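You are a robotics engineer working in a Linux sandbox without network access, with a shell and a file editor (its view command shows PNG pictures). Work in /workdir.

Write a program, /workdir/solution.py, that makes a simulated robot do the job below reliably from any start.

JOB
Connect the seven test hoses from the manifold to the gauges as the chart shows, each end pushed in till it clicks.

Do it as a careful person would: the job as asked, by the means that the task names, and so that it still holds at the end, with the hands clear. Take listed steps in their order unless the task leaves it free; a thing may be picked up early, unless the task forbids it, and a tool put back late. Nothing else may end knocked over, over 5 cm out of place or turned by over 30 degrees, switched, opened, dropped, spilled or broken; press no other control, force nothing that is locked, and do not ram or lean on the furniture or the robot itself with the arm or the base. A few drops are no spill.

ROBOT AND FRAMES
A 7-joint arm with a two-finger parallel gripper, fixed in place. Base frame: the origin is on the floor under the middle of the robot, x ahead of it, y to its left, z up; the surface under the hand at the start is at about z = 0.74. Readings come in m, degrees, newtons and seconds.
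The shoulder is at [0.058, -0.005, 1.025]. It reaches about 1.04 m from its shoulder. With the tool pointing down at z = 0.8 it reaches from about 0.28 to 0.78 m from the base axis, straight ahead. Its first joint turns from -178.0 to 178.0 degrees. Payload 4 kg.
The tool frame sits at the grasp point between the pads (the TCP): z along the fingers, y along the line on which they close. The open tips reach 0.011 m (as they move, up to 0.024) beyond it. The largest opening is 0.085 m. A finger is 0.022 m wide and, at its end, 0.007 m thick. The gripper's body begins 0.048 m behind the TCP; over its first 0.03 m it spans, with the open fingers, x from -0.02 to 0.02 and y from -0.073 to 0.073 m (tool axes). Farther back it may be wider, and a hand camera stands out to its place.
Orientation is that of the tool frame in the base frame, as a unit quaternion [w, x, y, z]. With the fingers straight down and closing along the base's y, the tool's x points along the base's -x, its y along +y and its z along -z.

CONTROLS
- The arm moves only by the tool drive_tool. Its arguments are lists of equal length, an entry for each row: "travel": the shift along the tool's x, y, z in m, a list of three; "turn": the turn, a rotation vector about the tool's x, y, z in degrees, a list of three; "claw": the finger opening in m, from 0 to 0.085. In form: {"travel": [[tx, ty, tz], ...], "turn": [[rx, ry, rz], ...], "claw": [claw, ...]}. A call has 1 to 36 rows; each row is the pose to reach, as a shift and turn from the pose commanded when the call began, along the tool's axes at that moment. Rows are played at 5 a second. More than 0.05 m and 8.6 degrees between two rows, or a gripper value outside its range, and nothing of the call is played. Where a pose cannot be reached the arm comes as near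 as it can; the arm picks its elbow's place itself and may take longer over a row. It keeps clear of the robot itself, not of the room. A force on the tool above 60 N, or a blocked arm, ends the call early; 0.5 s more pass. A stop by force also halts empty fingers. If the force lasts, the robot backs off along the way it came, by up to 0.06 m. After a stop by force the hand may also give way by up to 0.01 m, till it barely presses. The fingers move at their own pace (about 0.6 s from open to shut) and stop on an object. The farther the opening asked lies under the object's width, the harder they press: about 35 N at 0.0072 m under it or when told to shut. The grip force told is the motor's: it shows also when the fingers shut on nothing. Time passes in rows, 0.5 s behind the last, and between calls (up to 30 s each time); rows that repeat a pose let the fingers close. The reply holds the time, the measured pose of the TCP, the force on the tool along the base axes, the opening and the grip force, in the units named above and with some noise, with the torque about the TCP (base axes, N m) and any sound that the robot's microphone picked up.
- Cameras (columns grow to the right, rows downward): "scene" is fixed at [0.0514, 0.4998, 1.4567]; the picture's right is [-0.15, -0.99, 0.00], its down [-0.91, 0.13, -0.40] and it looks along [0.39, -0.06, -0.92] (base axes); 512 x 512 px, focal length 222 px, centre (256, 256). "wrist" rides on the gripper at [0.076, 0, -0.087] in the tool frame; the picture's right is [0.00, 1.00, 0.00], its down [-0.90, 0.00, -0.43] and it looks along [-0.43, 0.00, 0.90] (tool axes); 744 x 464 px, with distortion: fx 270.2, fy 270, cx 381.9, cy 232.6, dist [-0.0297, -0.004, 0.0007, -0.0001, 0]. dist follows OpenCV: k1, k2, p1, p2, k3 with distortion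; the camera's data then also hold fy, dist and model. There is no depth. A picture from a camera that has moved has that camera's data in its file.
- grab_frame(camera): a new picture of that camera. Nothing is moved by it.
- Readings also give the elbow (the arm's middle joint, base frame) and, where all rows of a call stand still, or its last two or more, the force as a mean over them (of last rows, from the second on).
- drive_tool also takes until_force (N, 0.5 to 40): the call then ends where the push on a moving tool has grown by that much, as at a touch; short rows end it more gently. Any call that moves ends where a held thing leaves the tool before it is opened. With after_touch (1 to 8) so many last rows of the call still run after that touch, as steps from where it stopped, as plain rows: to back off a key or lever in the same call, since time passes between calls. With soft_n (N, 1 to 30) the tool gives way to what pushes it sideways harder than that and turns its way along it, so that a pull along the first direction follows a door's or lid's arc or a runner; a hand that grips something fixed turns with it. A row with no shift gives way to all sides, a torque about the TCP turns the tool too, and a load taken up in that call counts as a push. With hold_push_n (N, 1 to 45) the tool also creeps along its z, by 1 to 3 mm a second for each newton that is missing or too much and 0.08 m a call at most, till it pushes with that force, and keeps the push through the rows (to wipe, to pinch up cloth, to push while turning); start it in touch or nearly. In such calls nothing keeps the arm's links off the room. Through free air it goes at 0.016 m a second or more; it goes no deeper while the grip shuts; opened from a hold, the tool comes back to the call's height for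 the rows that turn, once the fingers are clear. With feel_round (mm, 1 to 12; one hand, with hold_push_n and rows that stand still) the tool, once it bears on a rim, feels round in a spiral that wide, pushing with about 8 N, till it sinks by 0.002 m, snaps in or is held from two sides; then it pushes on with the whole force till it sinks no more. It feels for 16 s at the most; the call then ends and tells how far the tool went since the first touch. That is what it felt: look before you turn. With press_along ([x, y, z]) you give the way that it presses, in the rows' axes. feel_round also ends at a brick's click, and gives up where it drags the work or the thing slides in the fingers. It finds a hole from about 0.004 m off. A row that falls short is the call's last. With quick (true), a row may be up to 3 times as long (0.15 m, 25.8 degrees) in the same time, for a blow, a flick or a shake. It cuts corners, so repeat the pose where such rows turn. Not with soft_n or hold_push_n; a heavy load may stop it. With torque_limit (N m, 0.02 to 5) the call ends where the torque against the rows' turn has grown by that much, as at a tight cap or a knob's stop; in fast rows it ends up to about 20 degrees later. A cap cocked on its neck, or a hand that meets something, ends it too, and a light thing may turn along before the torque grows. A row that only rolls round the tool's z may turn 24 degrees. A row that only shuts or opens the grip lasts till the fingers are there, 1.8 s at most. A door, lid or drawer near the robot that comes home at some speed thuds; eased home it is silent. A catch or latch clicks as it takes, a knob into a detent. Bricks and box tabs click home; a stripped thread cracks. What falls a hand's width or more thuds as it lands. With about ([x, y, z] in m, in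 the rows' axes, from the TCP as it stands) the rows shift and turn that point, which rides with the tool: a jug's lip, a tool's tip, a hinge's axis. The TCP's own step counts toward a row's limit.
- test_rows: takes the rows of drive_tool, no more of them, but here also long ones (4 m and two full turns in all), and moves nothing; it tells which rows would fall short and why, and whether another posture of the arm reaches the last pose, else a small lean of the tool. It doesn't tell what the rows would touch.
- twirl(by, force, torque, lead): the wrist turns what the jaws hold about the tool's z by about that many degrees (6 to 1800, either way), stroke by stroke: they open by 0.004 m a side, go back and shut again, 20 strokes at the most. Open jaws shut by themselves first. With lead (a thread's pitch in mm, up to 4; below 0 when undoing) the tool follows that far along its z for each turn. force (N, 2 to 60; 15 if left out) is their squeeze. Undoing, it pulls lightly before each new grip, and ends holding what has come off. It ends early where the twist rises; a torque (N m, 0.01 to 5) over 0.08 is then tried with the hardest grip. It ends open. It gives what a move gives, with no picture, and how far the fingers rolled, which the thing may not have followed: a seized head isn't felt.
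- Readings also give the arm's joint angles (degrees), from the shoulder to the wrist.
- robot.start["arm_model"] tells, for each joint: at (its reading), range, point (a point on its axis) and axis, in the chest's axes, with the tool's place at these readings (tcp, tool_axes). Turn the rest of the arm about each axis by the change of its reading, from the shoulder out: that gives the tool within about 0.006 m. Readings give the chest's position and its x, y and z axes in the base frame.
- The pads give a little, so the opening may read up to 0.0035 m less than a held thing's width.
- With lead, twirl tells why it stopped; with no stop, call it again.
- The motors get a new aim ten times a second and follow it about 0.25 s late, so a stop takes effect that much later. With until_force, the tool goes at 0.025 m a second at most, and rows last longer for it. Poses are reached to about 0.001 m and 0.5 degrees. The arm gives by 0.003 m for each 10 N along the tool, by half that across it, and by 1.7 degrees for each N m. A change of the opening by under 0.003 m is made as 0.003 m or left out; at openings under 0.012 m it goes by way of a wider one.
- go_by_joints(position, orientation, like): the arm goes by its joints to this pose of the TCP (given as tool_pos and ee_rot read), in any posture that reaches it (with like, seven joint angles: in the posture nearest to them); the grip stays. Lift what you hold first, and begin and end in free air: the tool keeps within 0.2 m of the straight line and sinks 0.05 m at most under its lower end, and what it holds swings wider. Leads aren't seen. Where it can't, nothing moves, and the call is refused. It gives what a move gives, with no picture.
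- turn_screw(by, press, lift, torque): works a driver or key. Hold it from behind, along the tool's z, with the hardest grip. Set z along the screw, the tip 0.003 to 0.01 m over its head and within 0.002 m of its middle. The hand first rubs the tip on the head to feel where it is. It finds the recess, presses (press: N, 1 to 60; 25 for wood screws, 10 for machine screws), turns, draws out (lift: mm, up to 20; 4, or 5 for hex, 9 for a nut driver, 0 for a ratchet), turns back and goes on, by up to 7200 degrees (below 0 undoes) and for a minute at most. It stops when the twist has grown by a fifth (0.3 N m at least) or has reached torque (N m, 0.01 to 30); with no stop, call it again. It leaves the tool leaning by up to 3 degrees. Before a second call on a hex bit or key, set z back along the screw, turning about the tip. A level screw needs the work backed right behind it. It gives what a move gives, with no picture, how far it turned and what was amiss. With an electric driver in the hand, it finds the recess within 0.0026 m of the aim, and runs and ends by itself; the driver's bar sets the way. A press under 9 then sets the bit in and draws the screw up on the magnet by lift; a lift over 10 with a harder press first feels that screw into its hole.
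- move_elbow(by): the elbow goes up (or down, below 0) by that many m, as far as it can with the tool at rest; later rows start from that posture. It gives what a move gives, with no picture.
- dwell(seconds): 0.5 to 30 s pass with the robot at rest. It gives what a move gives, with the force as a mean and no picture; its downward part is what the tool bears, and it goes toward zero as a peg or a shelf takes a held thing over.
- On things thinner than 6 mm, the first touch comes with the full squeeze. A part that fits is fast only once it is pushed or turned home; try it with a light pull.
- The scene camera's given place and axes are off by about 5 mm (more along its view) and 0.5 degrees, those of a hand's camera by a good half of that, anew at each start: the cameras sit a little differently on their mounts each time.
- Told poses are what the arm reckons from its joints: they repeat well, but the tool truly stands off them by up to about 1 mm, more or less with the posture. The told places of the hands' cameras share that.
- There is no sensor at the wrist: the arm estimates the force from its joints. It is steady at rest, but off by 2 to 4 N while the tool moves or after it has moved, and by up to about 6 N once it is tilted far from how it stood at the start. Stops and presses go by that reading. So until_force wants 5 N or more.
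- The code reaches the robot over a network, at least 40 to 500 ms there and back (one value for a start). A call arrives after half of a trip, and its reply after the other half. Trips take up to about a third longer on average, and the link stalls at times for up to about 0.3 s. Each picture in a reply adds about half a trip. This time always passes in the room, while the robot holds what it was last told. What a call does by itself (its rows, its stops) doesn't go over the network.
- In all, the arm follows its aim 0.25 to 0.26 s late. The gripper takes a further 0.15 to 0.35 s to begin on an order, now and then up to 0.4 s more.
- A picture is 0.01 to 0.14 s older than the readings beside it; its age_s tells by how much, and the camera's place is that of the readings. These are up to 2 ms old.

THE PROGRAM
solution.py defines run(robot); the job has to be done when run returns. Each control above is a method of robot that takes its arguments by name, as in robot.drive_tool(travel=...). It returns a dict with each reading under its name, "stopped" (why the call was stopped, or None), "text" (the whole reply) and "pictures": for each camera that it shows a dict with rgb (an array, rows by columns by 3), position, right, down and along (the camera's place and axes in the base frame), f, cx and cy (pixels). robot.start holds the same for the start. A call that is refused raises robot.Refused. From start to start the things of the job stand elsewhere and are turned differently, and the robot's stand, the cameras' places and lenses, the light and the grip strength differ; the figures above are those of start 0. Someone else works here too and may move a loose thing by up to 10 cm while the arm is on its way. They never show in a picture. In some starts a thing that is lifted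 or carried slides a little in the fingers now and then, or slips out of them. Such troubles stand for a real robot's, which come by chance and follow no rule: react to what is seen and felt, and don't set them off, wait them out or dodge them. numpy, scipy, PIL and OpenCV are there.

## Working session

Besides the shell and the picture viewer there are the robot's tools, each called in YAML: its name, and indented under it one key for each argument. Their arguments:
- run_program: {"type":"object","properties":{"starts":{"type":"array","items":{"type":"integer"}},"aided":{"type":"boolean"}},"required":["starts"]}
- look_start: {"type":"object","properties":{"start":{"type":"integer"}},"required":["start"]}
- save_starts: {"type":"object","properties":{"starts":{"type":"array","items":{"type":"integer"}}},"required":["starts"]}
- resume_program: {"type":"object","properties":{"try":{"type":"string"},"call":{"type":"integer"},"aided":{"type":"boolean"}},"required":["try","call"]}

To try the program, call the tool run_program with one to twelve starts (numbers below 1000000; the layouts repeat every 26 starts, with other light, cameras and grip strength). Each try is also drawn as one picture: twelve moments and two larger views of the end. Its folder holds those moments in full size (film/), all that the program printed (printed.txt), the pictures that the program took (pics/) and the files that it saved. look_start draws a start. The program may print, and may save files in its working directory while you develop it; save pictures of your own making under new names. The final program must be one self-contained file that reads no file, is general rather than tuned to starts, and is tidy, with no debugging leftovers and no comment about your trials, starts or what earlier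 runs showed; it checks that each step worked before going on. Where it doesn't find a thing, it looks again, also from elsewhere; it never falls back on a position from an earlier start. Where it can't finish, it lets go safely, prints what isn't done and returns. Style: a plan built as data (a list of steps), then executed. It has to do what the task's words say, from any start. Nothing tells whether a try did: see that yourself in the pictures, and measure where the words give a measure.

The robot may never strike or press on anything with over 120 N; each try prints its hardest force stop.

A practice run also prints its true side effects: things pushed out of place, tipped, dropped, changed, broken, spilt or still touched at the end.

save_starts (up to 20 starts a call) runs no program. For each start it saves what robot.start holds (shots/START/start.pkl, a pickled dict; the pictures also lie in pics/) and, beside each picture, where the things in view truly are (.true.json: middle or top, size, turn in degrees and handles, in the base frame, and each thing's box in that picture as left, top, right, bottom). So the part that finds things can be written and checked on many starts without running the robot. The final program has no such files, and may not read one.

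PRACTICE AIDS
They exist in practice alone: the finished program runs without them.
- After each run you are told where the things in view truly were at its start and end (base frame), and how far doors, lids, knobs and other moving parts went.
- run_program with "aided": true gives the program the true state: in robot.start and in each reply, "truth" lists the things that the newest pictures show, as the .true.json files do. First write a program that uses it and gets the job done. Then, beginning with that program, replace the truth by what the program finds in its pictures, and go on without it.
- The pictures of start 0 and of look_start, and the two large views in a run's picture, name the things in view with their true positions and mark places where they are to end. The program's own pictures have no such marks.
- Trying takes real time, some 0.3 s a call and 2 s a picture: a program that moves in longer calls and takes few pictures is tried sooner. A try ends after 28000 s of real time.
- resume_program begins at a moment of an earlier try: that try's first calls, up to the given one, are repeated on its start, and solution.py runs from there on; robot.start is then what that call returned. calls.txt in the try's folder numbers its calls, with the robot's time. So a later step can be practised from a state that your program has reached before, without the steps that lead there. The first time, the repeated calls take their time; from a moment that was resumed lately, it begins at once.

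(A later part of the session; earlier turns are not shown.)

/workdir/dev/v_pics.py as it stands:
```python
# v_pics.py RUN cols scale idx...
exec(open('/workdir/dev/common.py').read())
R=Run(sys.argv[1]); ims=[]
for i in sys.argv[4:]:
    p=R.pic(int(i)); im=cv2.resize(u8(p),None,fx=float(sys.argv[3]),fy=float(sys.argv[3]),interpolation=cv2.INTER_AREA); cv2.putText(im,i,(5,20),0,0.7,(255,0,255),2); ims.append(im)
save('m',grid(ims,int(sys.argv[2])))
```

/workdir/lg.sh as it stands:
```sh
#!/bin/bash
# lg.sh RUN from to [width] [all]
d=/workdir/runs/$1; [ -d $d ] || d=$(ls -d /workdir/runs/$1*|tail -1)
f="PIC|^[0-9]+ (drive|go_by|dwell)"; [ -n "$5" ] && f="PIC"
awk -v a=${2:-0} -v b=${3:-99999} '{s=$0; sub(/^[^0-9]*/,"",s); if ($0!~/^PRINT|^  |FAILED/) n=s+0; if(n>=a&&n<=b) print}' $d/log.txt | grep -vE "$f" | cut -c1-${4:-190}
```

View /workdir/v/m.png

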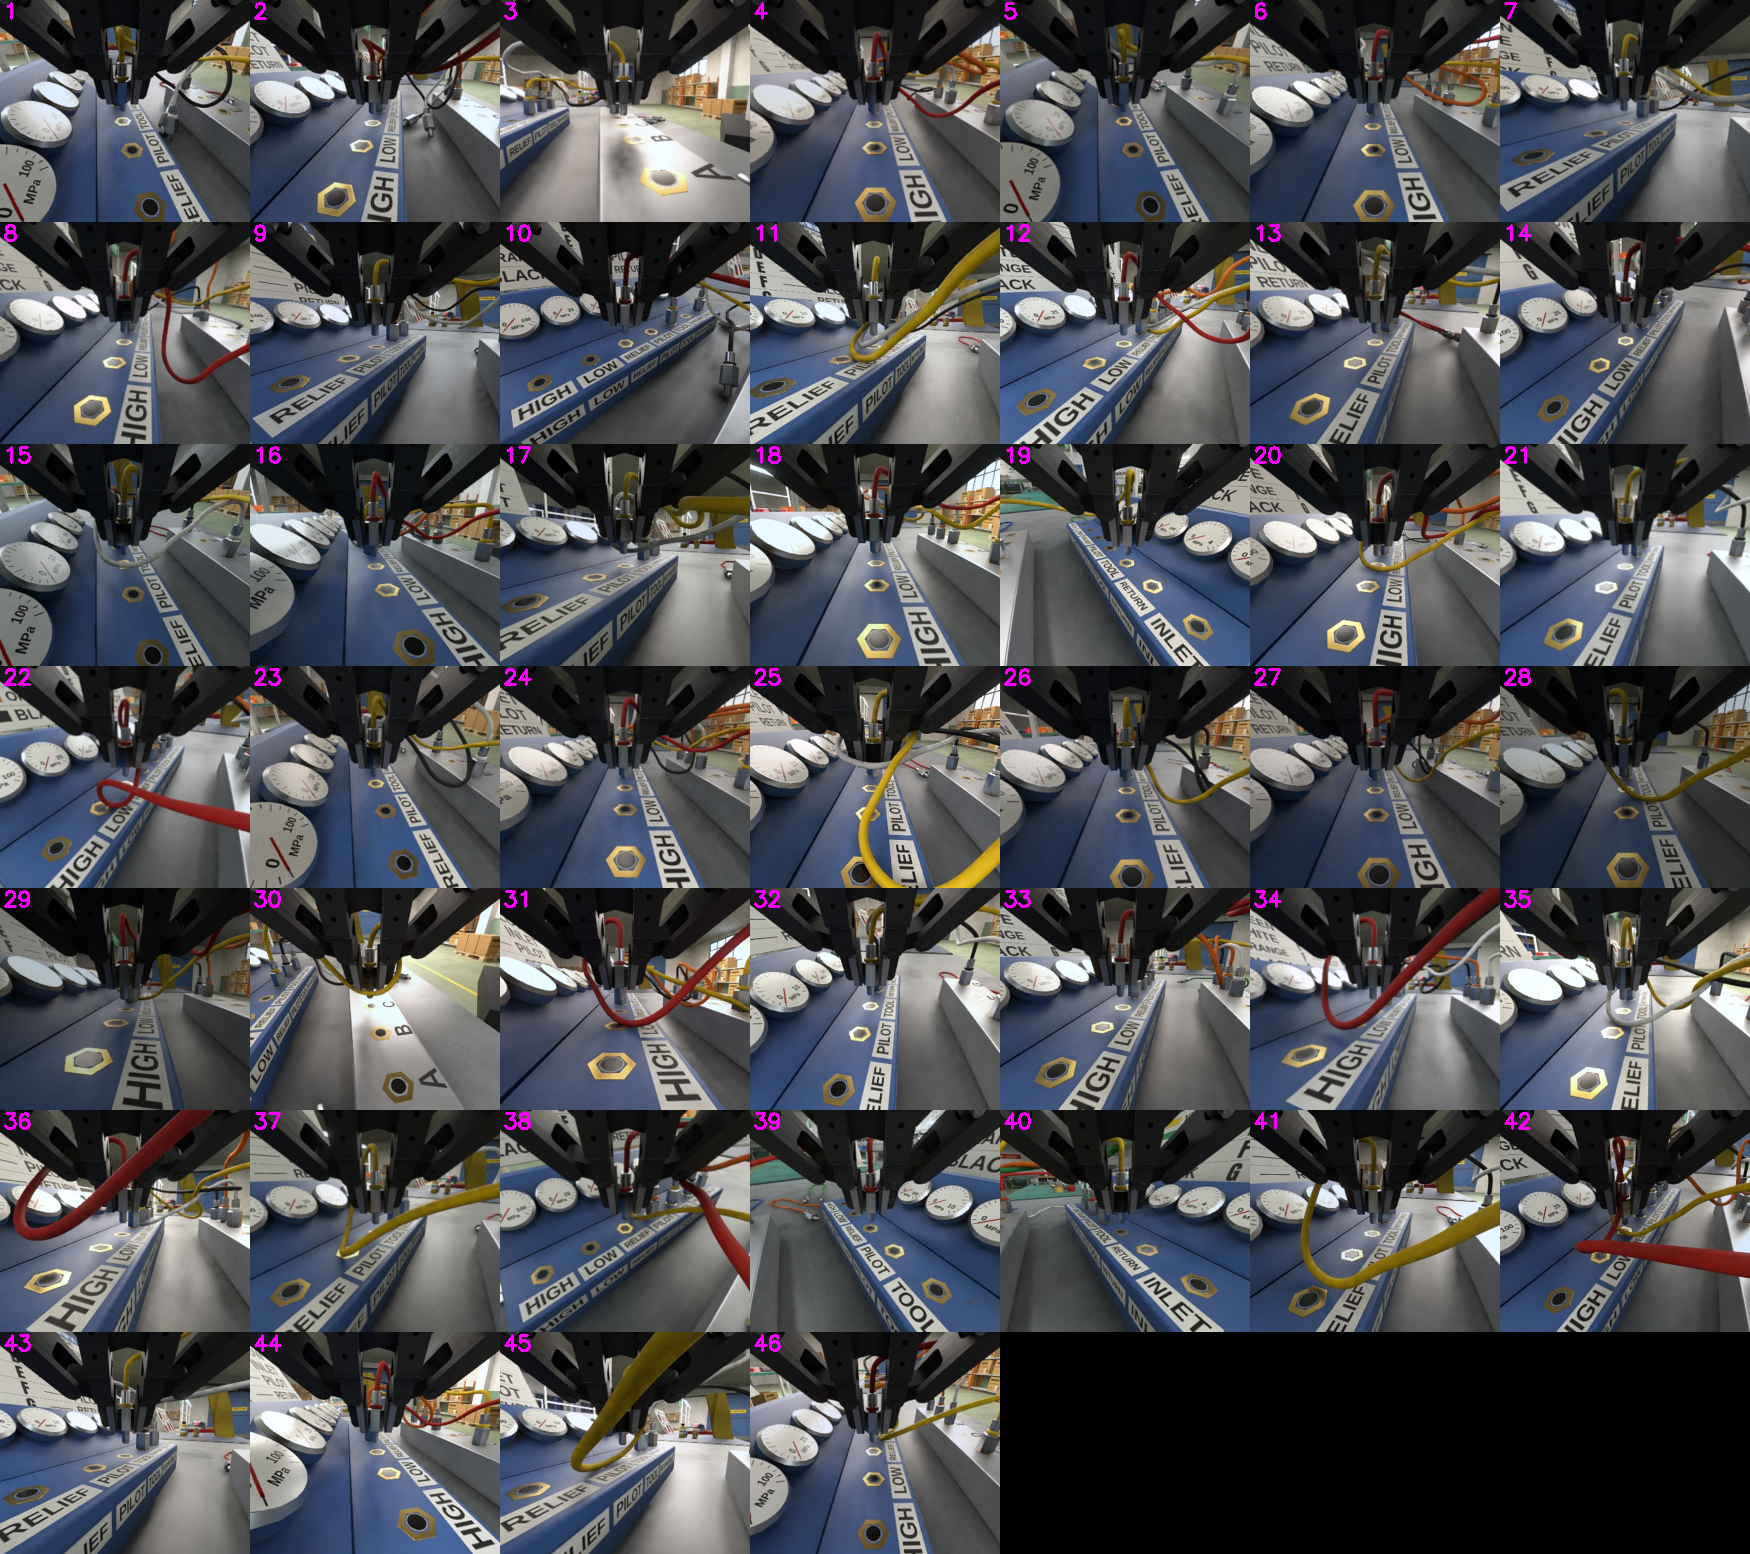

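```bash
cd /workdir; export OMP_NUM_THREADS=1; python3 dev/v_flop.py white,black
```

```text
1 034_start1 white E lean 170 curl 1.0 land (259,-19) | INLET lean -30 curl -0.5 pick (228.5,19.7) az-16 el-18 roll 0
2 034_start1 black G lean -50 curl 1.0 land (-67,-73) | RETURN lean 180 curl 0.1 pick (-14.3,-85.2) az-178 el0 roll 0
3 034_start10 white E lean -150 curl 1.0 land (253,56) | INLET lean -30 curl -0.3 pick (213.5,39.0) az-16 el-14 roll 0
4 034_start10 black G lean -50 curl -0.7 land (321,108) | G lean -40 curl 1.0 pick (225.6,-18.0) az-77 el-12 roll 0
5 034_start13 black G lean -50 curl 1.0 land (-67,-74) | RETURN lean -180 curl 1.0 pick (-27.2,-90.2) az176 el-20 roll 0
6 034_start13 white E lean -140 curl -1.0 land (253,-55) | INLET lean -30 curl -0.9 pick (284.7,-81.3) az-25 el-21 roll 0
7 034_start16 white E lean -140 curl -1.0 land (257,-37) | E lean -120 curl 1.0 pick (163.3,-70.9) az-149 el18 roll 0
8 034_start16 black G lean -50 curl 1.0 land (-67,-73) | RETURN lean 180 curl 1.0 pick (-24.6,-97.0) az178 el0 roll 0
9 034_start17 white E lean -20 curl 1.0 land (-150,-90) | INLET lean -30 curl 1.0 pick (236.6,-80.8) az-58 el-18 roll 8
10 034_start17 black G lean -120 curl -1.0 land (349,18) | RETURN lean 10 curl 1.0 pick (326.7,-71.1) az-92 el0 roll 0
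11 034_start19 white E lean 180 curl -1.0 land (253,-56) | INLET lean -30 curl 1.0 pick (226.5,-33.2) az-46 el0 roll 0
12 034_start19 black G lean -50 curl 1.0 land (-67,-73) | RETURN lean -150 curl 1.0 pick (-30.0,-101.5) az179 el-9 roll 0
13 034_start24 white E lean -140 curl -1.0 land (247,-73) | INLET lean -30 curl 1.0 pick (226.0,-55.0) az-49 el0 roll 0
14 034_start24 black G lean -130 curl -1.0 land (337,-73) | RETURN lean -170 curl -1.0 pick (258.0,-54.6) az34 el0 roll 0
15 034_start25 white E lean -150 curl -1.0 land (247,-73) | INLET lean -30 curl 1.0 pick (219.7,-10.6) az-42 el-16 roll 0
16 034_start25 black RETURN lean 180 curl -1.0 land (292,57) | G lean -40 curl -1.0 pick (295.4,22.5) az-22 el0 roll 0
17 034_start3 white E lean -140 curl -1.0 land (253,-56) | INLET lean -30 curl 1.0 pick (196.9,-53.7) az-75 el-6 roll 0
18 034_start3 black G lean -50 curl 1.0 land (-67,-73) | RETURN lean 180 curl 0.4 pick (-32.0,-106.3) az-116 el-21 roll 0
19 034_start4 black G lean -50 curl 0.7 land (287,152) | RETURN lean -0 curl 1.0 pick (209.6,106.7) az13 el-8 roll 0
20 034_start4 white E lean -130 curl -1.0 land (253,-56) | INLET lean -30 curl 1.0 pick (203.6,-1.1) az-39 el-12 roll 16
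21 034_start6 white E lean -40 curl 1.0 land (-157,-74) | INLET lean -30 curl 0.3 pick (-85.2,-115.9) az-166 el0 roll 0
22 034_start6 black G lean -50 curl 1.0 land (-67,-74) | RETURN lean -160 curl -0.8 pick (-27.3,-88.5) az-118 el-23 roll 0
23 034_start7 white E lean -40 curl 1.0 land (-157,-73) | INLET lean -30 curl 0.4 pick (-103.4,-87.3) az-176 el0 roll 0
24 034_start7 black G lean -60 curl -0.5 land (300,138) | RETURN lean -150 curl 1.0 pick (214.4,69.3) az18 el-16 roll 0
25 036_start28 white E lean -150 curl -1.0 land (253,-55) | INLET lean -30 curl 1.0 pick (222.4,-54.5) az-51 el-6 roll 0
26 036_start28 black G lean 10 curl -1.0 land (-51,-108) | RETURN lean 170 curl 1.0 pick (13.7,-141.3) az-161 el0 roll 0
27 036_start31 black G lean -150 curl 1.0 land (347,37) | RETURN lean 170 curl -0.4 pick (256.9,52.8) az-5 el0 roll 0
28 036_start31 white E lean -130 curl -0.5 land (247,-74) | INLET lean -30 curl -1.0 pick (255.5,-98.3) az-4 el0 roll 0
29 036_start34 black G lean -170 curl 1.0 land (350,1) | RETURN lean 180 curl -0.1 pick (337.4,-24.5) az11 el0 roll 0
30 036_start34 white E lean -130 curl -1.0 land (247,-73) | INLET lean 0 curl -0.4 pick (257.3,-96.9) az-37 el-20 roll 0
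31 036_start35 white INLET lean 170 curl 1.0 land (330,39) | E lean -160 curl 1.0 pick (372.0,100.4) az-21 el0 roll 0
32 036_start35 black G lean -60 curl -0.4 land (311,123) | RETURN lean -150 curl 1.0 pick (227.6,87.0) az5 el-17 roll 0
33 036_start37 white E lean -40 curl 1.0 land (-157,-74) | INLET lean -30 curl 1.0 pick (-46.3,-66.8) az131 el0 roll 0
34 036_start37 black G lean -60 curl 1.0 land (-67,-74) | RETURN lean -170 curl -1.0 pick (-16.1,-110.9) az-101 el-11 roll -8
35 036_start38 black G lean -50 curl 1.0 land (-67,-74) | RETURN lean -150 curl -1.0 pick (46.0,-108.8) az-22 el0 roll 0
36 036_start38 white E lean -50 curl 1.0 land (-157,-74) | INLET lean -30 curl 0.5 pick (-176.9,-93.9) az-142 el-16 roll 0
37 036_start41 white E lean -130 curl -1.0 land (260,0) | INLET lean -30 curl 0.4 pick (256.5,12.4) az-18 el0 roll 0
38 036_start41 black G lean -50 curl 1.0 land (-67,-74) | RETURN lean -170 curl 1.0 pick (-75.4,-98.2) az178 el0 roll 0
39 036_start43 white E lean -20 curl 0.8 land (-149,-92) | INLET lean -30 curl 0.8 pick (-102.6,-89.0) az-179 el-1 roll 0
40 036_start43 black G lean -0 curl 1.0 land (-67,-75) | RETURN lean -160 curl 0.5 pick (323.7,38.6) az22 el0 roll 0
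41 036_start44 black G lean -0 curl 1.0 land (-60,-91) | RETURN lean -10 curl -1.0 pick (280.1,44.2) az68 el0 roll 0
42 036_start44 white E lean -130 curl -1.0 land (253,-56) | INLET lean -40 curl -0.1 pick (191.4,-102.8) az-18 el0 roll 0
43 036_start45 white E lean -30 curl 1.0 land (-157,-73) | INLET lean -30 curl 0.3 pick (-105.3,-78.5) az178 el0 roll 0
44 036_start45 black G lean -50 curl 1.0 land (-67,-73) | RETURN lean -170 curl 0.7 pick (-37.9,-88.4) az-131 el-23 roll 0
45 036_start46 white E lean -170 curl -1.0 land (253,-55) | INLET lean -30 curl 0.4 pick (257.4,-30.3) az-34 el-48 roll 0
46 036_start46 black G lean -50 curl 1.0 land (-67,-75) | RETURN lean -150 curl 0.9 pick (-32.2,-90.8) az-128 el-17 roll 0
47 036_start49 white E lean 10 curl 1.0 land (-157,-74) | INLET lean -20 curl -1.0 pick (-73.8,-103.8) az-127 el-23 roll 0
48 036_start49 black G lean -50 curl 1.0 land (-67,-74) | RETURN lean 180 curl -1.0 pick (-36.7,-98.9) az-119 el-22 roll 0
```

View /workdir/v/m.png

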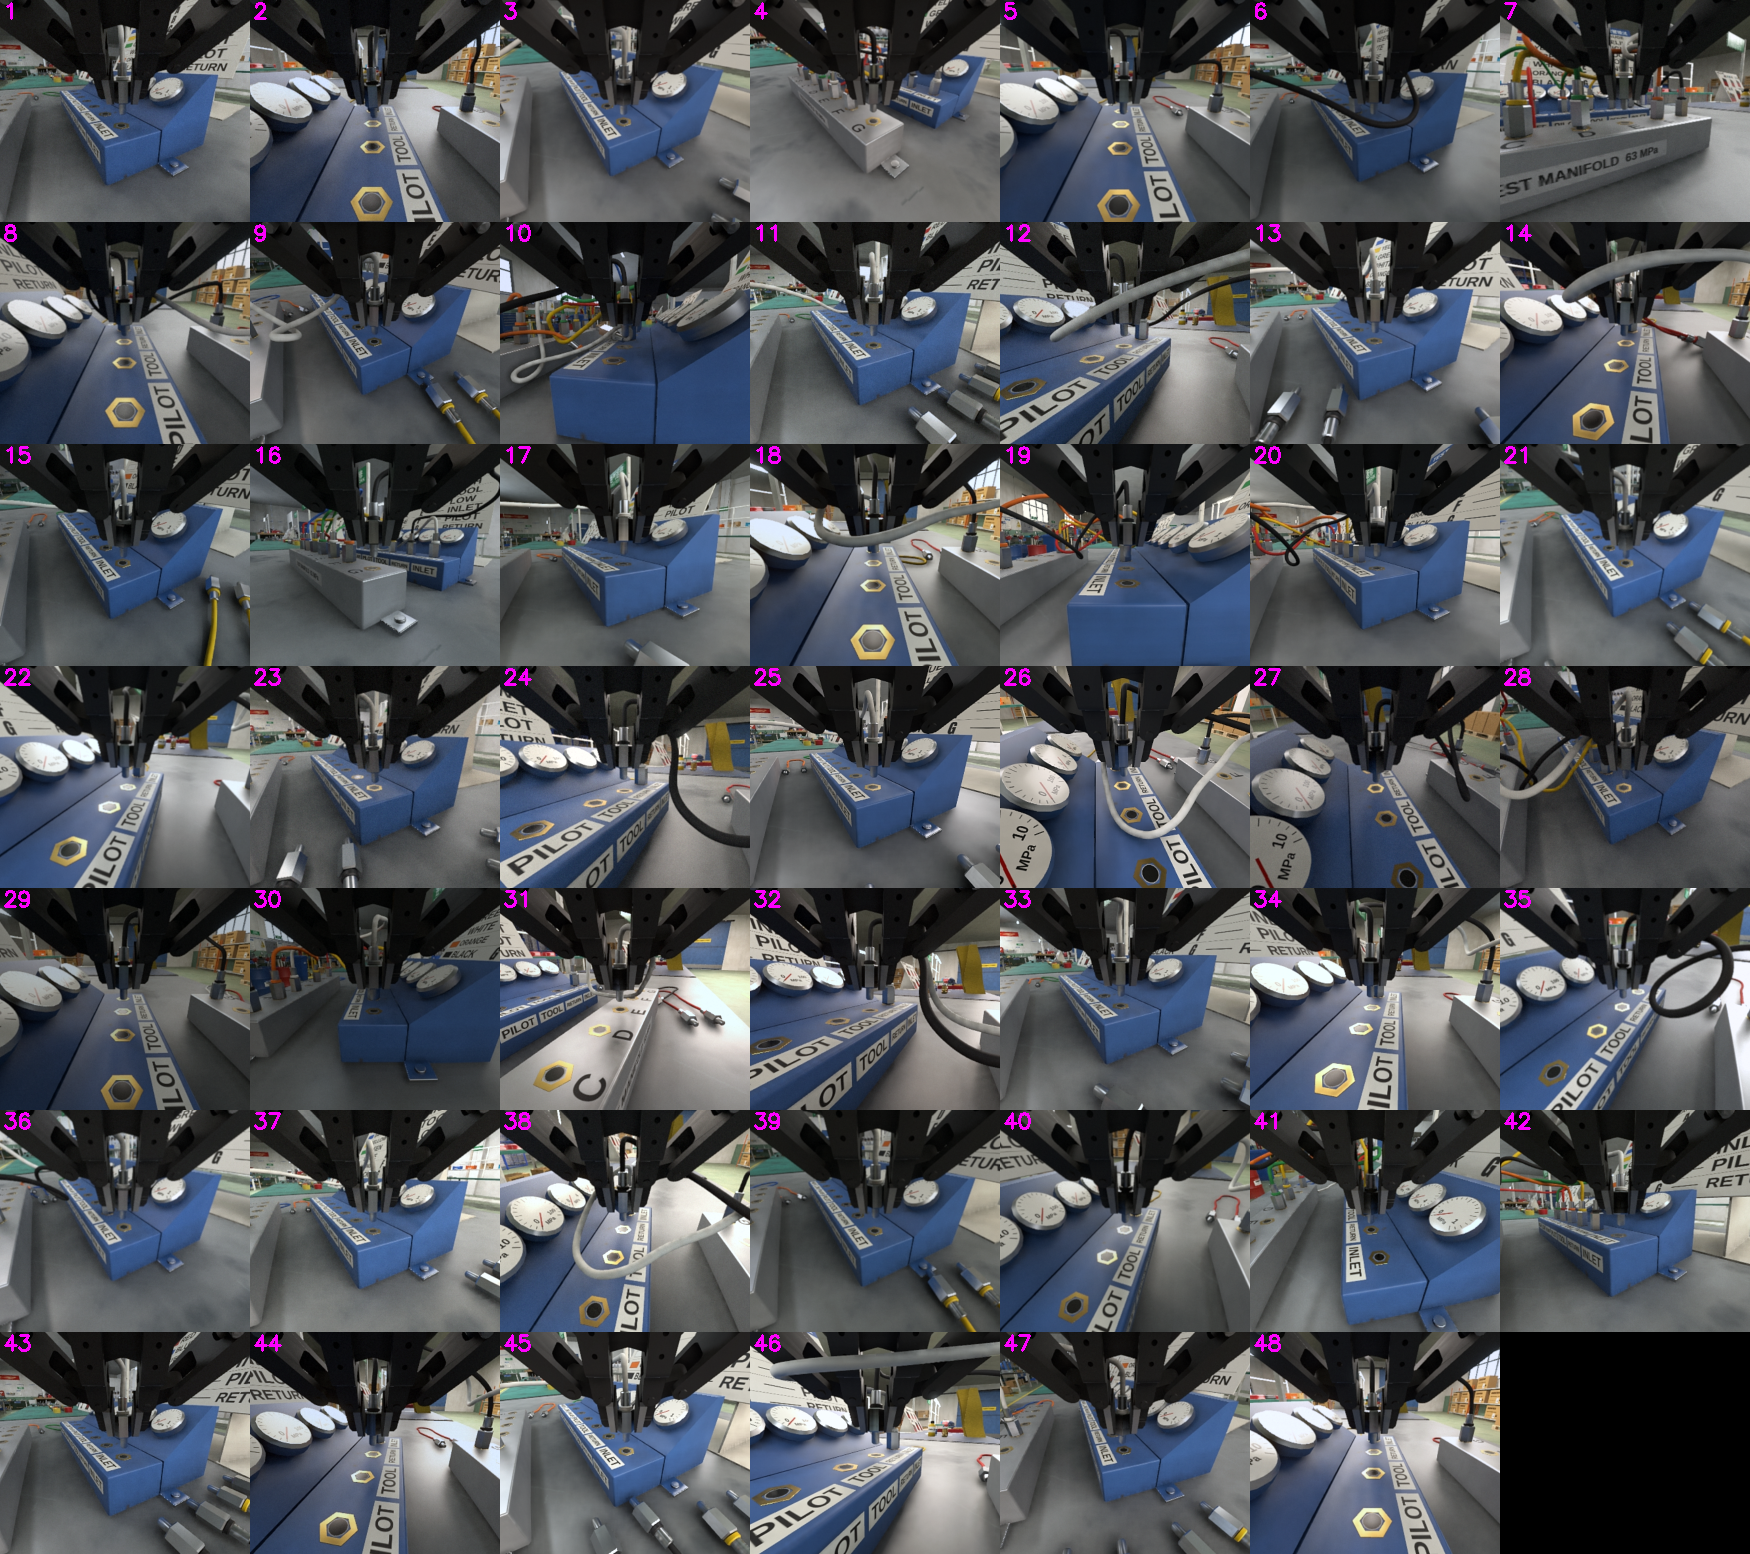

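```bash
cd /workdir; export OMP_NUM_THREADS=1; ./lg.sh 036_start46 475 680 210 | grep -vE "port_shift|fit_held" | head -70; sed -n 200,262p src/e1_hose.py
```

```text
===== 475 t=1120 clear the way for the green hose
===== 475 t=1120 plug in one end of the green hose
< 479 locate 3.3s green 2 pics r3.00 (-236.4 157.9 8.2) az-27 el2 s0.83 | (-256.3 122.0 7.7) az-27 el3 s0.78 T(-257.3 123.1 7.0) tilt 90 T(-236.5 160.2 7.0) tilt 90
< 479 plug_grasp 0.3s cost 0.8 (-256.3 122.0 7.5) az-27 el0 s0.78 tilt 35 roll 0 depth 0.0 claw 28 flip 1
< 484 pick 0.4s o 0.0173 curl -1.0 [-5.5  0.9 21.3] pitch 54.9 yaw -0.2 0.81 T(-257.3 123.1 7.0) tilt 90 tool[-6.8  0.3 21.1] T(-236.5 160.2 7.0) tilt 90 tool[ -5.6 -42.2  22. ]
< 484 holds_well 0.3s True
< 484 first_port 1.2s LOW lean 170 land (-70 -84 42)
> 484 carry (-257 122 168) (-259 169 -30)h (-259 169 35)h (-249 45 35)h (-240 -80 35)h (-70 -84 25)h (-70 -84 -20)h (-118 51 200)
< 501 enter 0.4s depth 2.9 [-6.5  0.1 20.5] pitch 55.2 yaw 0.6 0.74 T(-90.4 129.9 64.0) tilt 1 tool[-6.8 -0.4 21.1]
< 506 push 0.0s False depth 6.5 T(-89.4 129.9 60.0) tilt 3
!513 drive 1210.0 4 q [17, 56, -16, 74, 43, 84, 31] (-97.2 131.6 92.6) F [-1.74, 1.29, 11.88] o 0.0091 35.7  ['heard: snap'] 
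< 514 push 0.0s True depth 12.1 T(-90.4 129.9 55.0) tilt 2
===== 518 t=1223 plug in both ends of the green hose
< 523 free_ends 1.7s 0.81 sn0.58 (147.1 89.4 33.8) az-38 el-58 s0.46 || 1.19 sn0.64 (-99.3 -56.6 19.1) az-123 el-40 s0.75 || 0.00 sn0.54 
< 523 locate 3.4s green 2 pics r2.03 (-99.3 -56.6 19.1) az-123 el-40 s0.75 T(-90.4 129.9 55.0) tilt 2 T(-100.4 -56.1 18.0) tilt 49
< 523 plug_grasp 0.2s cost 1.0 (-99.3 -56.6 19.1) az-123 el-40 s0.75 tilt 45 roll 0 depth -1.2 claw 28 flip 1
< 529 pick 0.4s o 0.0173 curl 0.3 [-6.1 -0.4 21. ] pitch 44.7 yaw 0.1 0.76 T(-99.4 -56.1 18.0) tilt 49 tool[-7.  -0.3 21.6]
< 529 holds_well 0.1s False
< 529 resting_place 0.7s (-308.8 31.3 7.5) az-156 el0 s1.00
> 529 carry (-98 -80 160) (-94 -60 260) (-178 0 260) (-265 31 160)
< 541 free_ends 1.6s 1.27 sn0.69 (-272.5 39.8 10.7) az170 el-8 s0.82 || 1.27 sn0.69 (-273.0 39.9 10.6) az170 el-8 s0.82 || 0.00 sn0.53 
< 541 locate 3.3s green 2 pics r2.21 (-273.0 39.9 10.6) az170 el-8 s0.82 T(-91.4 129.9 55.0) tilt 1 T(-273.9 39.0 9.0) tilt 81
< 541 plug_grasp 0.2s cost 0.2 (-273.0 39.9 10.6) az170 el-8 s0.82 tilt 45 roll 0 depth 0.0 claw 28 flip 1
< 546 pick 0.4s o 0.0173 curl 1.0 [-6.1 -0.5 21.2] pitch 45.0 yaw 0.2 0.77 T(-273.9 40.0 9.0) tilt 81 tool[-6.  -0.3 23.6]
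< 546 holds_well 0.2s True
< 546 lean_toward 0.1s D lean -50
> 546 carry (-236 40 160) (-163 0 260) (-39 -60 260) (13 -80 160)
< 549 SNAG on the way to (-147.3 -6.7 270.7)
< 551 SNAG on the way to (38.8 -31.3 173.2)
< 553 SNAG on the way to (50.6 -61.0 119.7)
< 555 give_up 0.0s 
< 555 carry SETBACK a hose is caught on something
PRINT plug in both ends of the green hose: a hose is caught on something
< 557 recover 0.1s 
< 561 free_ends 1.6s 1.28 sn0.69 (-270.7 38.2 11.5) az156 el-4 s0.83 || 1.28 sn0.69 (-270.9 37.6 10.3) az156 el-6 s0.83 || 0.00 sn0.55 
< 561 locate 3.1s green 2 pics r2.21 (-270.9 37.6 10.3) az156 el-6 s0.83 T(-90.4 128.9 58.0) tilt 3 T(-271.9 38.0 10.0) tilt 84
< 561 plug_grasp 0.1s cost 2.3 (-270.9 37.6 7.5) az156 el0 s0.83 tilt 35 roll -8 depth -1.2 claw 23 flip 1
< 566 pick 0.3s o 0.0149 curl 1.0 [-6.2 -0.1 22.5] pitch 55.1 yaw -0.0 0.81 T(-271.9 38.0 10.0) tilt 85 tool[-5.1 -0.  22. ]
< 566 holds_well 0.1s True
< 566 lean_toward 0.1s D lean -50
> 566 carry (-235 38 160) (-163 0 260) (-39 -60 260) (13 -80 160)
< 569 SNAG on the way to (-146.3 -10.0 270.6)
!570 drive 1431.8 9 q [-2, 20, 36, 115, -33, 64, -34] (35.1 -34.4 181.1) F [-0.6, -1.5, -0.5] o 0.0149 35.5  ['heard: pop'] 
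< 570 glide SETBACK a plug was pulled out of its port
< 570 carry SETBACK a plug was pulled out of its port
PRINT plug in both ends of the green hose: a plug was pulled out of its port
< 570 resting_place 0.8s (-317.9 54.7 7.5) az-162 el0 s1.00
> 570 carry (-1 -80 160) (-46 -60 260) (-181 0 260) (-272 55 160)
< 580 recover 1.2s 
===== FAILED plug in both ends of the green hose
===== 580 t=1476 find the plugs that came out
< 591 find_pulled_plugs 1.1s {4: 'white', 13: 'white', 6: 'black', 12: 'black', 2: 'yellow', 11: 'yellow', 5: 'orange', 10: 'orange', 0: 'red', 9: 'red'}
===== 591 t=1503 clear the way for the white hose
===== 591 t=1503 plug in one end of the white hose
===== 591 t=1503 plug in both ends of the white hose
===== 591 t=1503 clear the way for the black hose
===== 591 t=1503 plug in one end of the black hose
===== 591 t=1503 plug in both ends of the black hose
===== 591 t=1503 clear the way for the yellow hose
===== 591 t=1503 plug in one end of the yellow hose
===== 591 t=1503 plug in both ends of the yellow hose
===== 591 t=1503 clear the way for the orange hose
===== 591 t=1503 plug in one end of the orange hose
===== 591 t=1503 plug in both ends of the orange hose
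===== 591 t=1503 clear the way for the red hose
===== 591 t=1503 plug in one end of the red hose
===== 591 t=1503 plug in both ends of the red hose
===== 591 t=1503 clear the way for the green hose
===== 591 t=1503 plug in one end of the green hose
< 638 survey 4.2s 
def best_plugs(pictures, colour, centres, ways, count):
    """The best few distinct plugs among many guesses, each refined."""
    score = plug_match(pictures, colour, centres, ways, 0.0)
    plugs = []
    while len(plugs) < count and score.max() > 0:
        k = score.argmax()
        plugs.append(fit_plug(pictures, colour, Plug(centres[k], ways[k], 0)))
        score[(np.linalg.norm(centres - centres[k], axis=1) < 0.012) & (ways @ ways[k] > 0.7)] = 0
    return sorted(plugs, key=lambda plug: -plug.score)


def follow_hose(pictures, colour, plug, ceiling):
    """The hose that leaves a known plug, with the plug at its other end: in line with it, or else behind a kink."""
    points, seen = trace_hose(pictures, colour, plug.centre - 0.025 * plug.way, -plug.way, ceiling)
    random, plugs = np.random.default_rng(0), []
    for count, kink, doubt, kept in ((900, 0.2, 0.001, 2), (5000, 1.0, 0.003, 4)):
        ends = random.integers(len(points) - 9, len(points), count)
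        ways = unit(unit(points[ends] - points[ends - 2]) + random.normal(0, kink, (count, 3)))
        centres = points[ends] + ways * random.uniform(0.022, 0.04, (count, 1)) + random.normal(0, doubt, (count, 3))
        plugs = sorted(plugs + best_plugs(pictures, colour, centres, ways, kept), key=lambda plug: -plug.score)[:1]
        if plugs and plugs[0].score > 0.55 or seen.mean() < 0.45:
            break
    return Hose(points, seen, [plug] + plugs)


def rating(hose):
    """How sure a found hose is: about 3 for a true one."""
    return 2 * hose.seen.mean() + sum(plug.score for plug in hose.plugs) if hose else 0.0


def tinted(pictures, colour, points):
    """Those of the points that two or more pictures show, mostly in this colour."""
    tint, seen = np.zeros((2, len(points)))
    for picture in pictures:
        uv = picture.project(points)
        tint, seen = tint + sample(picture.tint(colour) * picture.clear, uv), seen + picture.shows(uv)
    return points[(tint > 0.35 * (0.5 + seen)) & (seen > 1)]


def find_plugs(pictures, colour, bench):
    """The likeliest plugs of this colour that lie or lean anywhere on the bench. Lettering passes for black and white."""
    grid = lattice(bench.world([0, 0.11, 0]), bench.ex, bench.ey, 0.6, 0.33, 0.0025).reshape(-1, 3)
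    grid[:, 2] = bench.surface(grid)
    grid = grid[(grid[:, 2] == TABLE) | (colour in HUES)]
    grid = np.vstack([tinted(pictures, colour, grid + height * UP) for height in np.arange(0.005, 0.045, 0.007)])
    ways = heading(np.radians(np.arange(0, 360, 15.0)))
    points, ways = np.repeat(grid, len(ways), 0), np.tile(ways, (len(grid), 1))
    slope = over(points[:, 2] - bench.surface(points), 0.005)[:, None] / 0.05
    ways = np.sqrt(1 - slope ** 2) * ways - slope * UP
    for back in (0, 0.007, 0.014):
        if len(points):
            keep = hose_match(pictures, colour, points - back * ways, ways) > 0.25
            points, ways = points[keep], ways[keep]
    plugs = best_plugs(pictures, colour, points + 0.028 * ways + 0.001 * UP, ways, 5) if len(points) else []
    return [plug for plug in plugs if plug.score > 0.42]


def find_hose(pictures, colour, bench, ceiling=0.012):
    """A loose hose of this colour anywhere on the bench, or None."""
    hoses = [follow_hose(pictures, colour, plug, ceiling) for plug in find_plugs(pictures, colour, bench)[:3]]
    return max(hoses, key=rating, default=None)
```

```bash
cd /workdir; export OMP_NUM_THREADS=1; ./lg.sh 036_start46 546 570 150 all; ./lg.sh 036_start46 591 760 200 | grep -v "=====" | head -12; grep PIC runs/036_start46/log.txt | awk '$1>515 && $1<660{printf "%s ", $1}'; python3 dev/v_pics.py 036_start46 3 0.8 521 523 539 541 559 561 583 585 587
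```

```text
546 drive 1322.4 2 q [0, 44, -8, 122, -87, 29, 156] (-264.8 38.6 31.6) F [-0.61, -2.23, 0.87] o 0.0173 36.5   
< 546 pick 0.4s o 0.0173 curl 1.0 [-6.1 -0.5 21.2] pitch 45.0 yaw 0.2 0.77 T(-273.9 40.0 9.0) tilt 81 tool[-6.  -0.3 23.6]
< 546 holds_well 0.2s True
< 546 lean_toward 0.1s D lean -50
> 546 carry (-236 40 160) (-163 0 260) (-39 -60 260) (13 -80 160)
547 drive 1329.5 16 q [-9, 29, 0, 124, -73, 53, 49] (-215.0 37.6 172.8) F [-0.8, -2.1, 0.7] o 0.0173 35.8   
548 drive 1333.0 20 q [-9, 22, 8, 124, -67, 62, -9] (-182.9 27.4 222.2) F [2.3, -2.7, -3.2] o 0.0173 35.9 stopped in row 11: the force on the tool cha
549 drive 1335.4 9 q [-9, 29, 0, 125, -74, 53, 49] (-215.1 35.6 173.0) F [-1.5, -2.4, 1.2] o 0.0173 35.5   
< 549 SNAG on the way to (-147.3 -6.7 270.7)
550 drive 1342.8 20 q [-17, 28, 18, 119, -57, 67, -19] (-63.3 20.5 174.8) F [4.4, 0.9, -3.2] o 0.0173 35.7 stopped in row 13: the force on the tool ch
551 drive 1345.8 12 q [-10, 28, -1, 125, -73, 52, 50] (-215.0 32.9 173.8) F [-1.2, -3.0, 1.8] o 0.0173 35.8   
< 551 SNAG on the way to (38.8 -31.3 173.2)
552 drive 1354.0 20 q [-27, 29, 13, 133, -74, 57, 18] (-43.6 8.6 139.5) F [4.4, -0.1, -1.6] o 0.0173 35.3 stopped in row 12: the force on the tool cha
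553 drive 1356.9 11 q [-11, 29, -1, 125, -74, 52, 50] (-215.7 34.9 172.2) F [-1.5, -2.5, 1.6] o 0.0173 35.9   
< 553 SNAG on the way to (50.6 -61.0 119.7)
554 drive 1363.6 16 q [-1, 45, -11, 122, -88, 26, 157] (-265.1 36.4 31.5) F [0.3, -1.2, 0.8] o 0.0173 36.0   
555 drive 1365.0 2 q [-1, 44, -11, 122, -88, 26, 157] (-264.9 36.1 31.5) F [-0.08, -1.35, 0.22] o 0.0295 0.1   
< 555 give_up 0.0s 
< 555 carry SETBACK a hose is caught on something
PRINT plug in both ends of the green hose: a hose is caught on something
556 drive 1366.0 2 q [-1, 44, -11, 122, -88, 26, 157] (-264.9 36.2 31.5) F [-0.09, -1.37, 0.17] o 0.0295 0.2   
557 drive 1376.0 8 q [4, 15, -2, 111, -46, 50, 102] (-265.1 36.9 249.8) F [0.8, -1.8, 0.2] o 0.0295 0.1   
< 557 recover 0.1s 
558 go_by 1383.7 0 q [33, 38, 1, 77, 6, 82, -31] (-250.7 39.7 190.6) F [-0.8, -0.5, -0.8] o 0.0295 0.0   
560 go_by 1387.9 0 q [56, 14, 0, 134, 58, 43, -92] (-174.8 -51.5 170.2) F [2.2, -1.2, -0.4] o 0.0295 0.0   
< 561 free_ends 1.6s 1.28 sn0.69 (-270.7 38.2 11.5) az156 el-4 s0.83 || 1.28 sn0.69 (-270.9 37.6 10.3) az156 el-6 s0.83 || 0.00 sn0.55 
< 561 locate 3.1s green 2 pics r2.21 (-270.9 37.6 10.3) az156 el-6 s0.83 T(-90.4 128.9 58.0) tilt 3 T(-271.9 38.0 10.0) tilt 84
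< 561 plug_grasp 0.1s cost 2.3 (-270.9 37.6 7.5) az156 el0 s0.83 tilt 35 roll -8 depth -1.2 claw 23 flip 1
562 go_by 1402.9 0 q [4, 35, -4, 122, -75, 32, 125] (-263.4 37.8 88.9) F [-2.6, -2.7, 0.4] o 0.0295 0.1   
564 drive 1404.9 2 q [11, 38, 0, 119, -68, 29, 115] (-265.6 39.0 57.0) F [-0.5, -2.8, 0.3] o 0.0228 0.0   
565 drive 1406.9 7 q [9, 41, -2, 119, -74, 26, 122] (-265.1 38.5 31.7) F [-1.0, -1.0, -0.3] o 0.0228 0.2   
566 drive 1408.4 2 q [9, 41, -2, 119, -74, 26, 122] (-265.2 38.5 31.6) F [-1.03, -1.03, -0.24] o 0.0149 35.9   
< 566 pick 0.3s o 0.0149 curl 1.0 [-6.2 -0.1 22.5] pitch 55.1 yaw -0.0 0.81 T(-271.9 38.0 10.0) tilt 85 tool[-5.1 -0.  22. ]
< 566 holds_well 0.1s True
< 566 lean_toward 0.1s D lean -50
> 566 carry (-235 38 160) (-163 0 260) (-39 -60 260) (13 -80 160)
567 drive 1415.3 20 q [-3, 36, 11, 115, -68, 69, 7] (-215.7 46.9 169.1) F [-3.1, -1.8, -0.1] o 0.0149 35.8   
568 drive 1418.8 16 q [-4, 27, 17, 120, -68, 71, -24] (-183.4 37.0 216.5) F [1.5, -2.9, -3.3] o 0.0149 36.2 stopped in row 7: the force on the tool ch
569 drive 1420.6 6 q [-3, 36, 11, 116, -69, 68, 7] (-216.9 44.8 169.3) F [-2.2, -2.8, 1.4] o 0.0149 36.1   
< 569 SNAG on the way to (-146.3 -10.0 270.6)
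!570 drive 1431.8 9 q [-2, 20, 36, 115, -33, 64, -34] (35.1 -34.4 181.1) F [-0.6, -1.5, -0.5] o 0.0149 35.5  ['heard: pop'] 
< 570 glide SETBACK a plug was pulled out of its port
< 570 carry SETBACK a plug was pulled out of its port
PRINT plug in both ends of the green hose: a plug was pulled out of its port
< 570 resting_place 0.8s (-317.9 54.7 7.5) az-162 el0 s1.00
> 570 carry (-1 -80 160) (-46 -60 260) (-181 0 260) (-272 55 160)
< 591 find_pulled_plugs 1.1s {4: 'white', 13: 'white', 6: 'black', 12: 'black', 2: 'yellow', 11: 'yellow', 5: 'orange', 10: 'orange', 0: 'red', 9: 'red'}
< 638 survey 4.2s 
< 644 locate SETBACK the green hose was not found
PRINT plug in one end of the green hose: the green hose was not found
< 646 recover 0.0s 
< 693 survey 5.0s 
< 699 locate SETBACK the green hose was not found
PRINT plug in one end of the green hose: the green hose was not found
< 701 recover 0.1s 
< 748 survey 3.5s 
< 754 locate SETBACK the green hose was not found
PRINT plug in one end of the green hose: the green hose was not found
521 523 526 539 541 543 559 561 563 582 584 586 588 591 593 595 597 599 601 603 605 607 609 611 614 616 618 620 622 624 626 628 630 632 634 636 638 640 642 644 648 651 653 655 657 659 Traceback (most recent call last):
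  File "/workdir/dev/v_pics.py", line 5, in <module>
    p=R.pic(int(i)); im=cv2.resize(u8(p),None,fx=float(sys.argv[3]),fy=float(sys.argv[3]),interpolation=cv2.INTER_AREA); cv2.putText(im,i,(5,20),0,0.7,(255,0,255),2); ims.append(im)
  File "<string>", line 60, in pic
KeyError: 583
```

View /workdir/v/m.png

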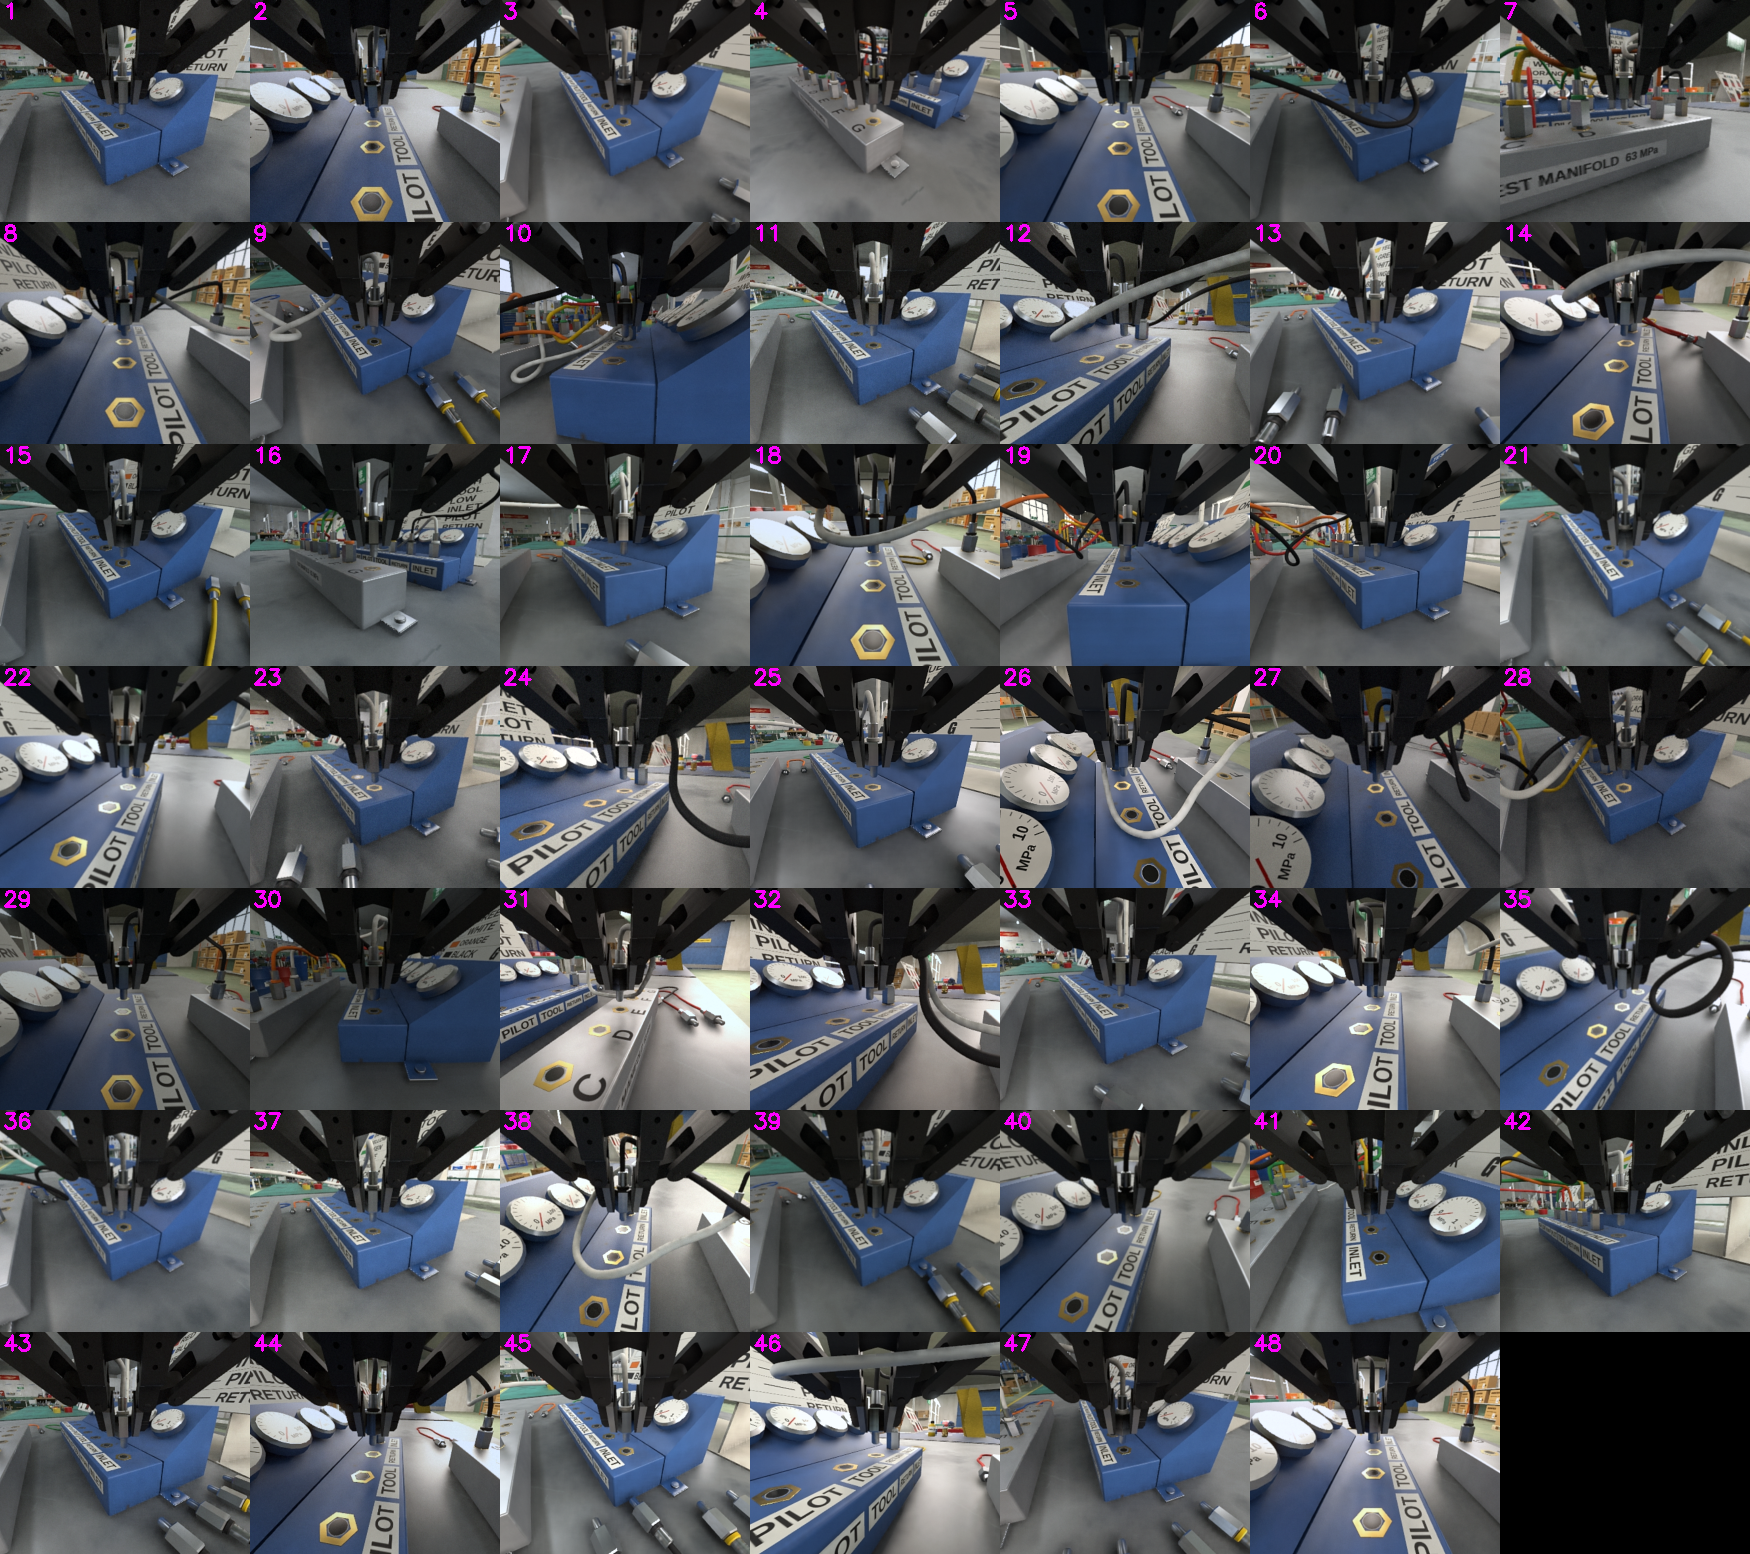

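```bash
cd /workdir; export OMP_NUM_THREADS=1; python3 dev/v_pics.py 036_start46 3 0.7 523 539 541 561 582 642
```

```text
(no output)
```

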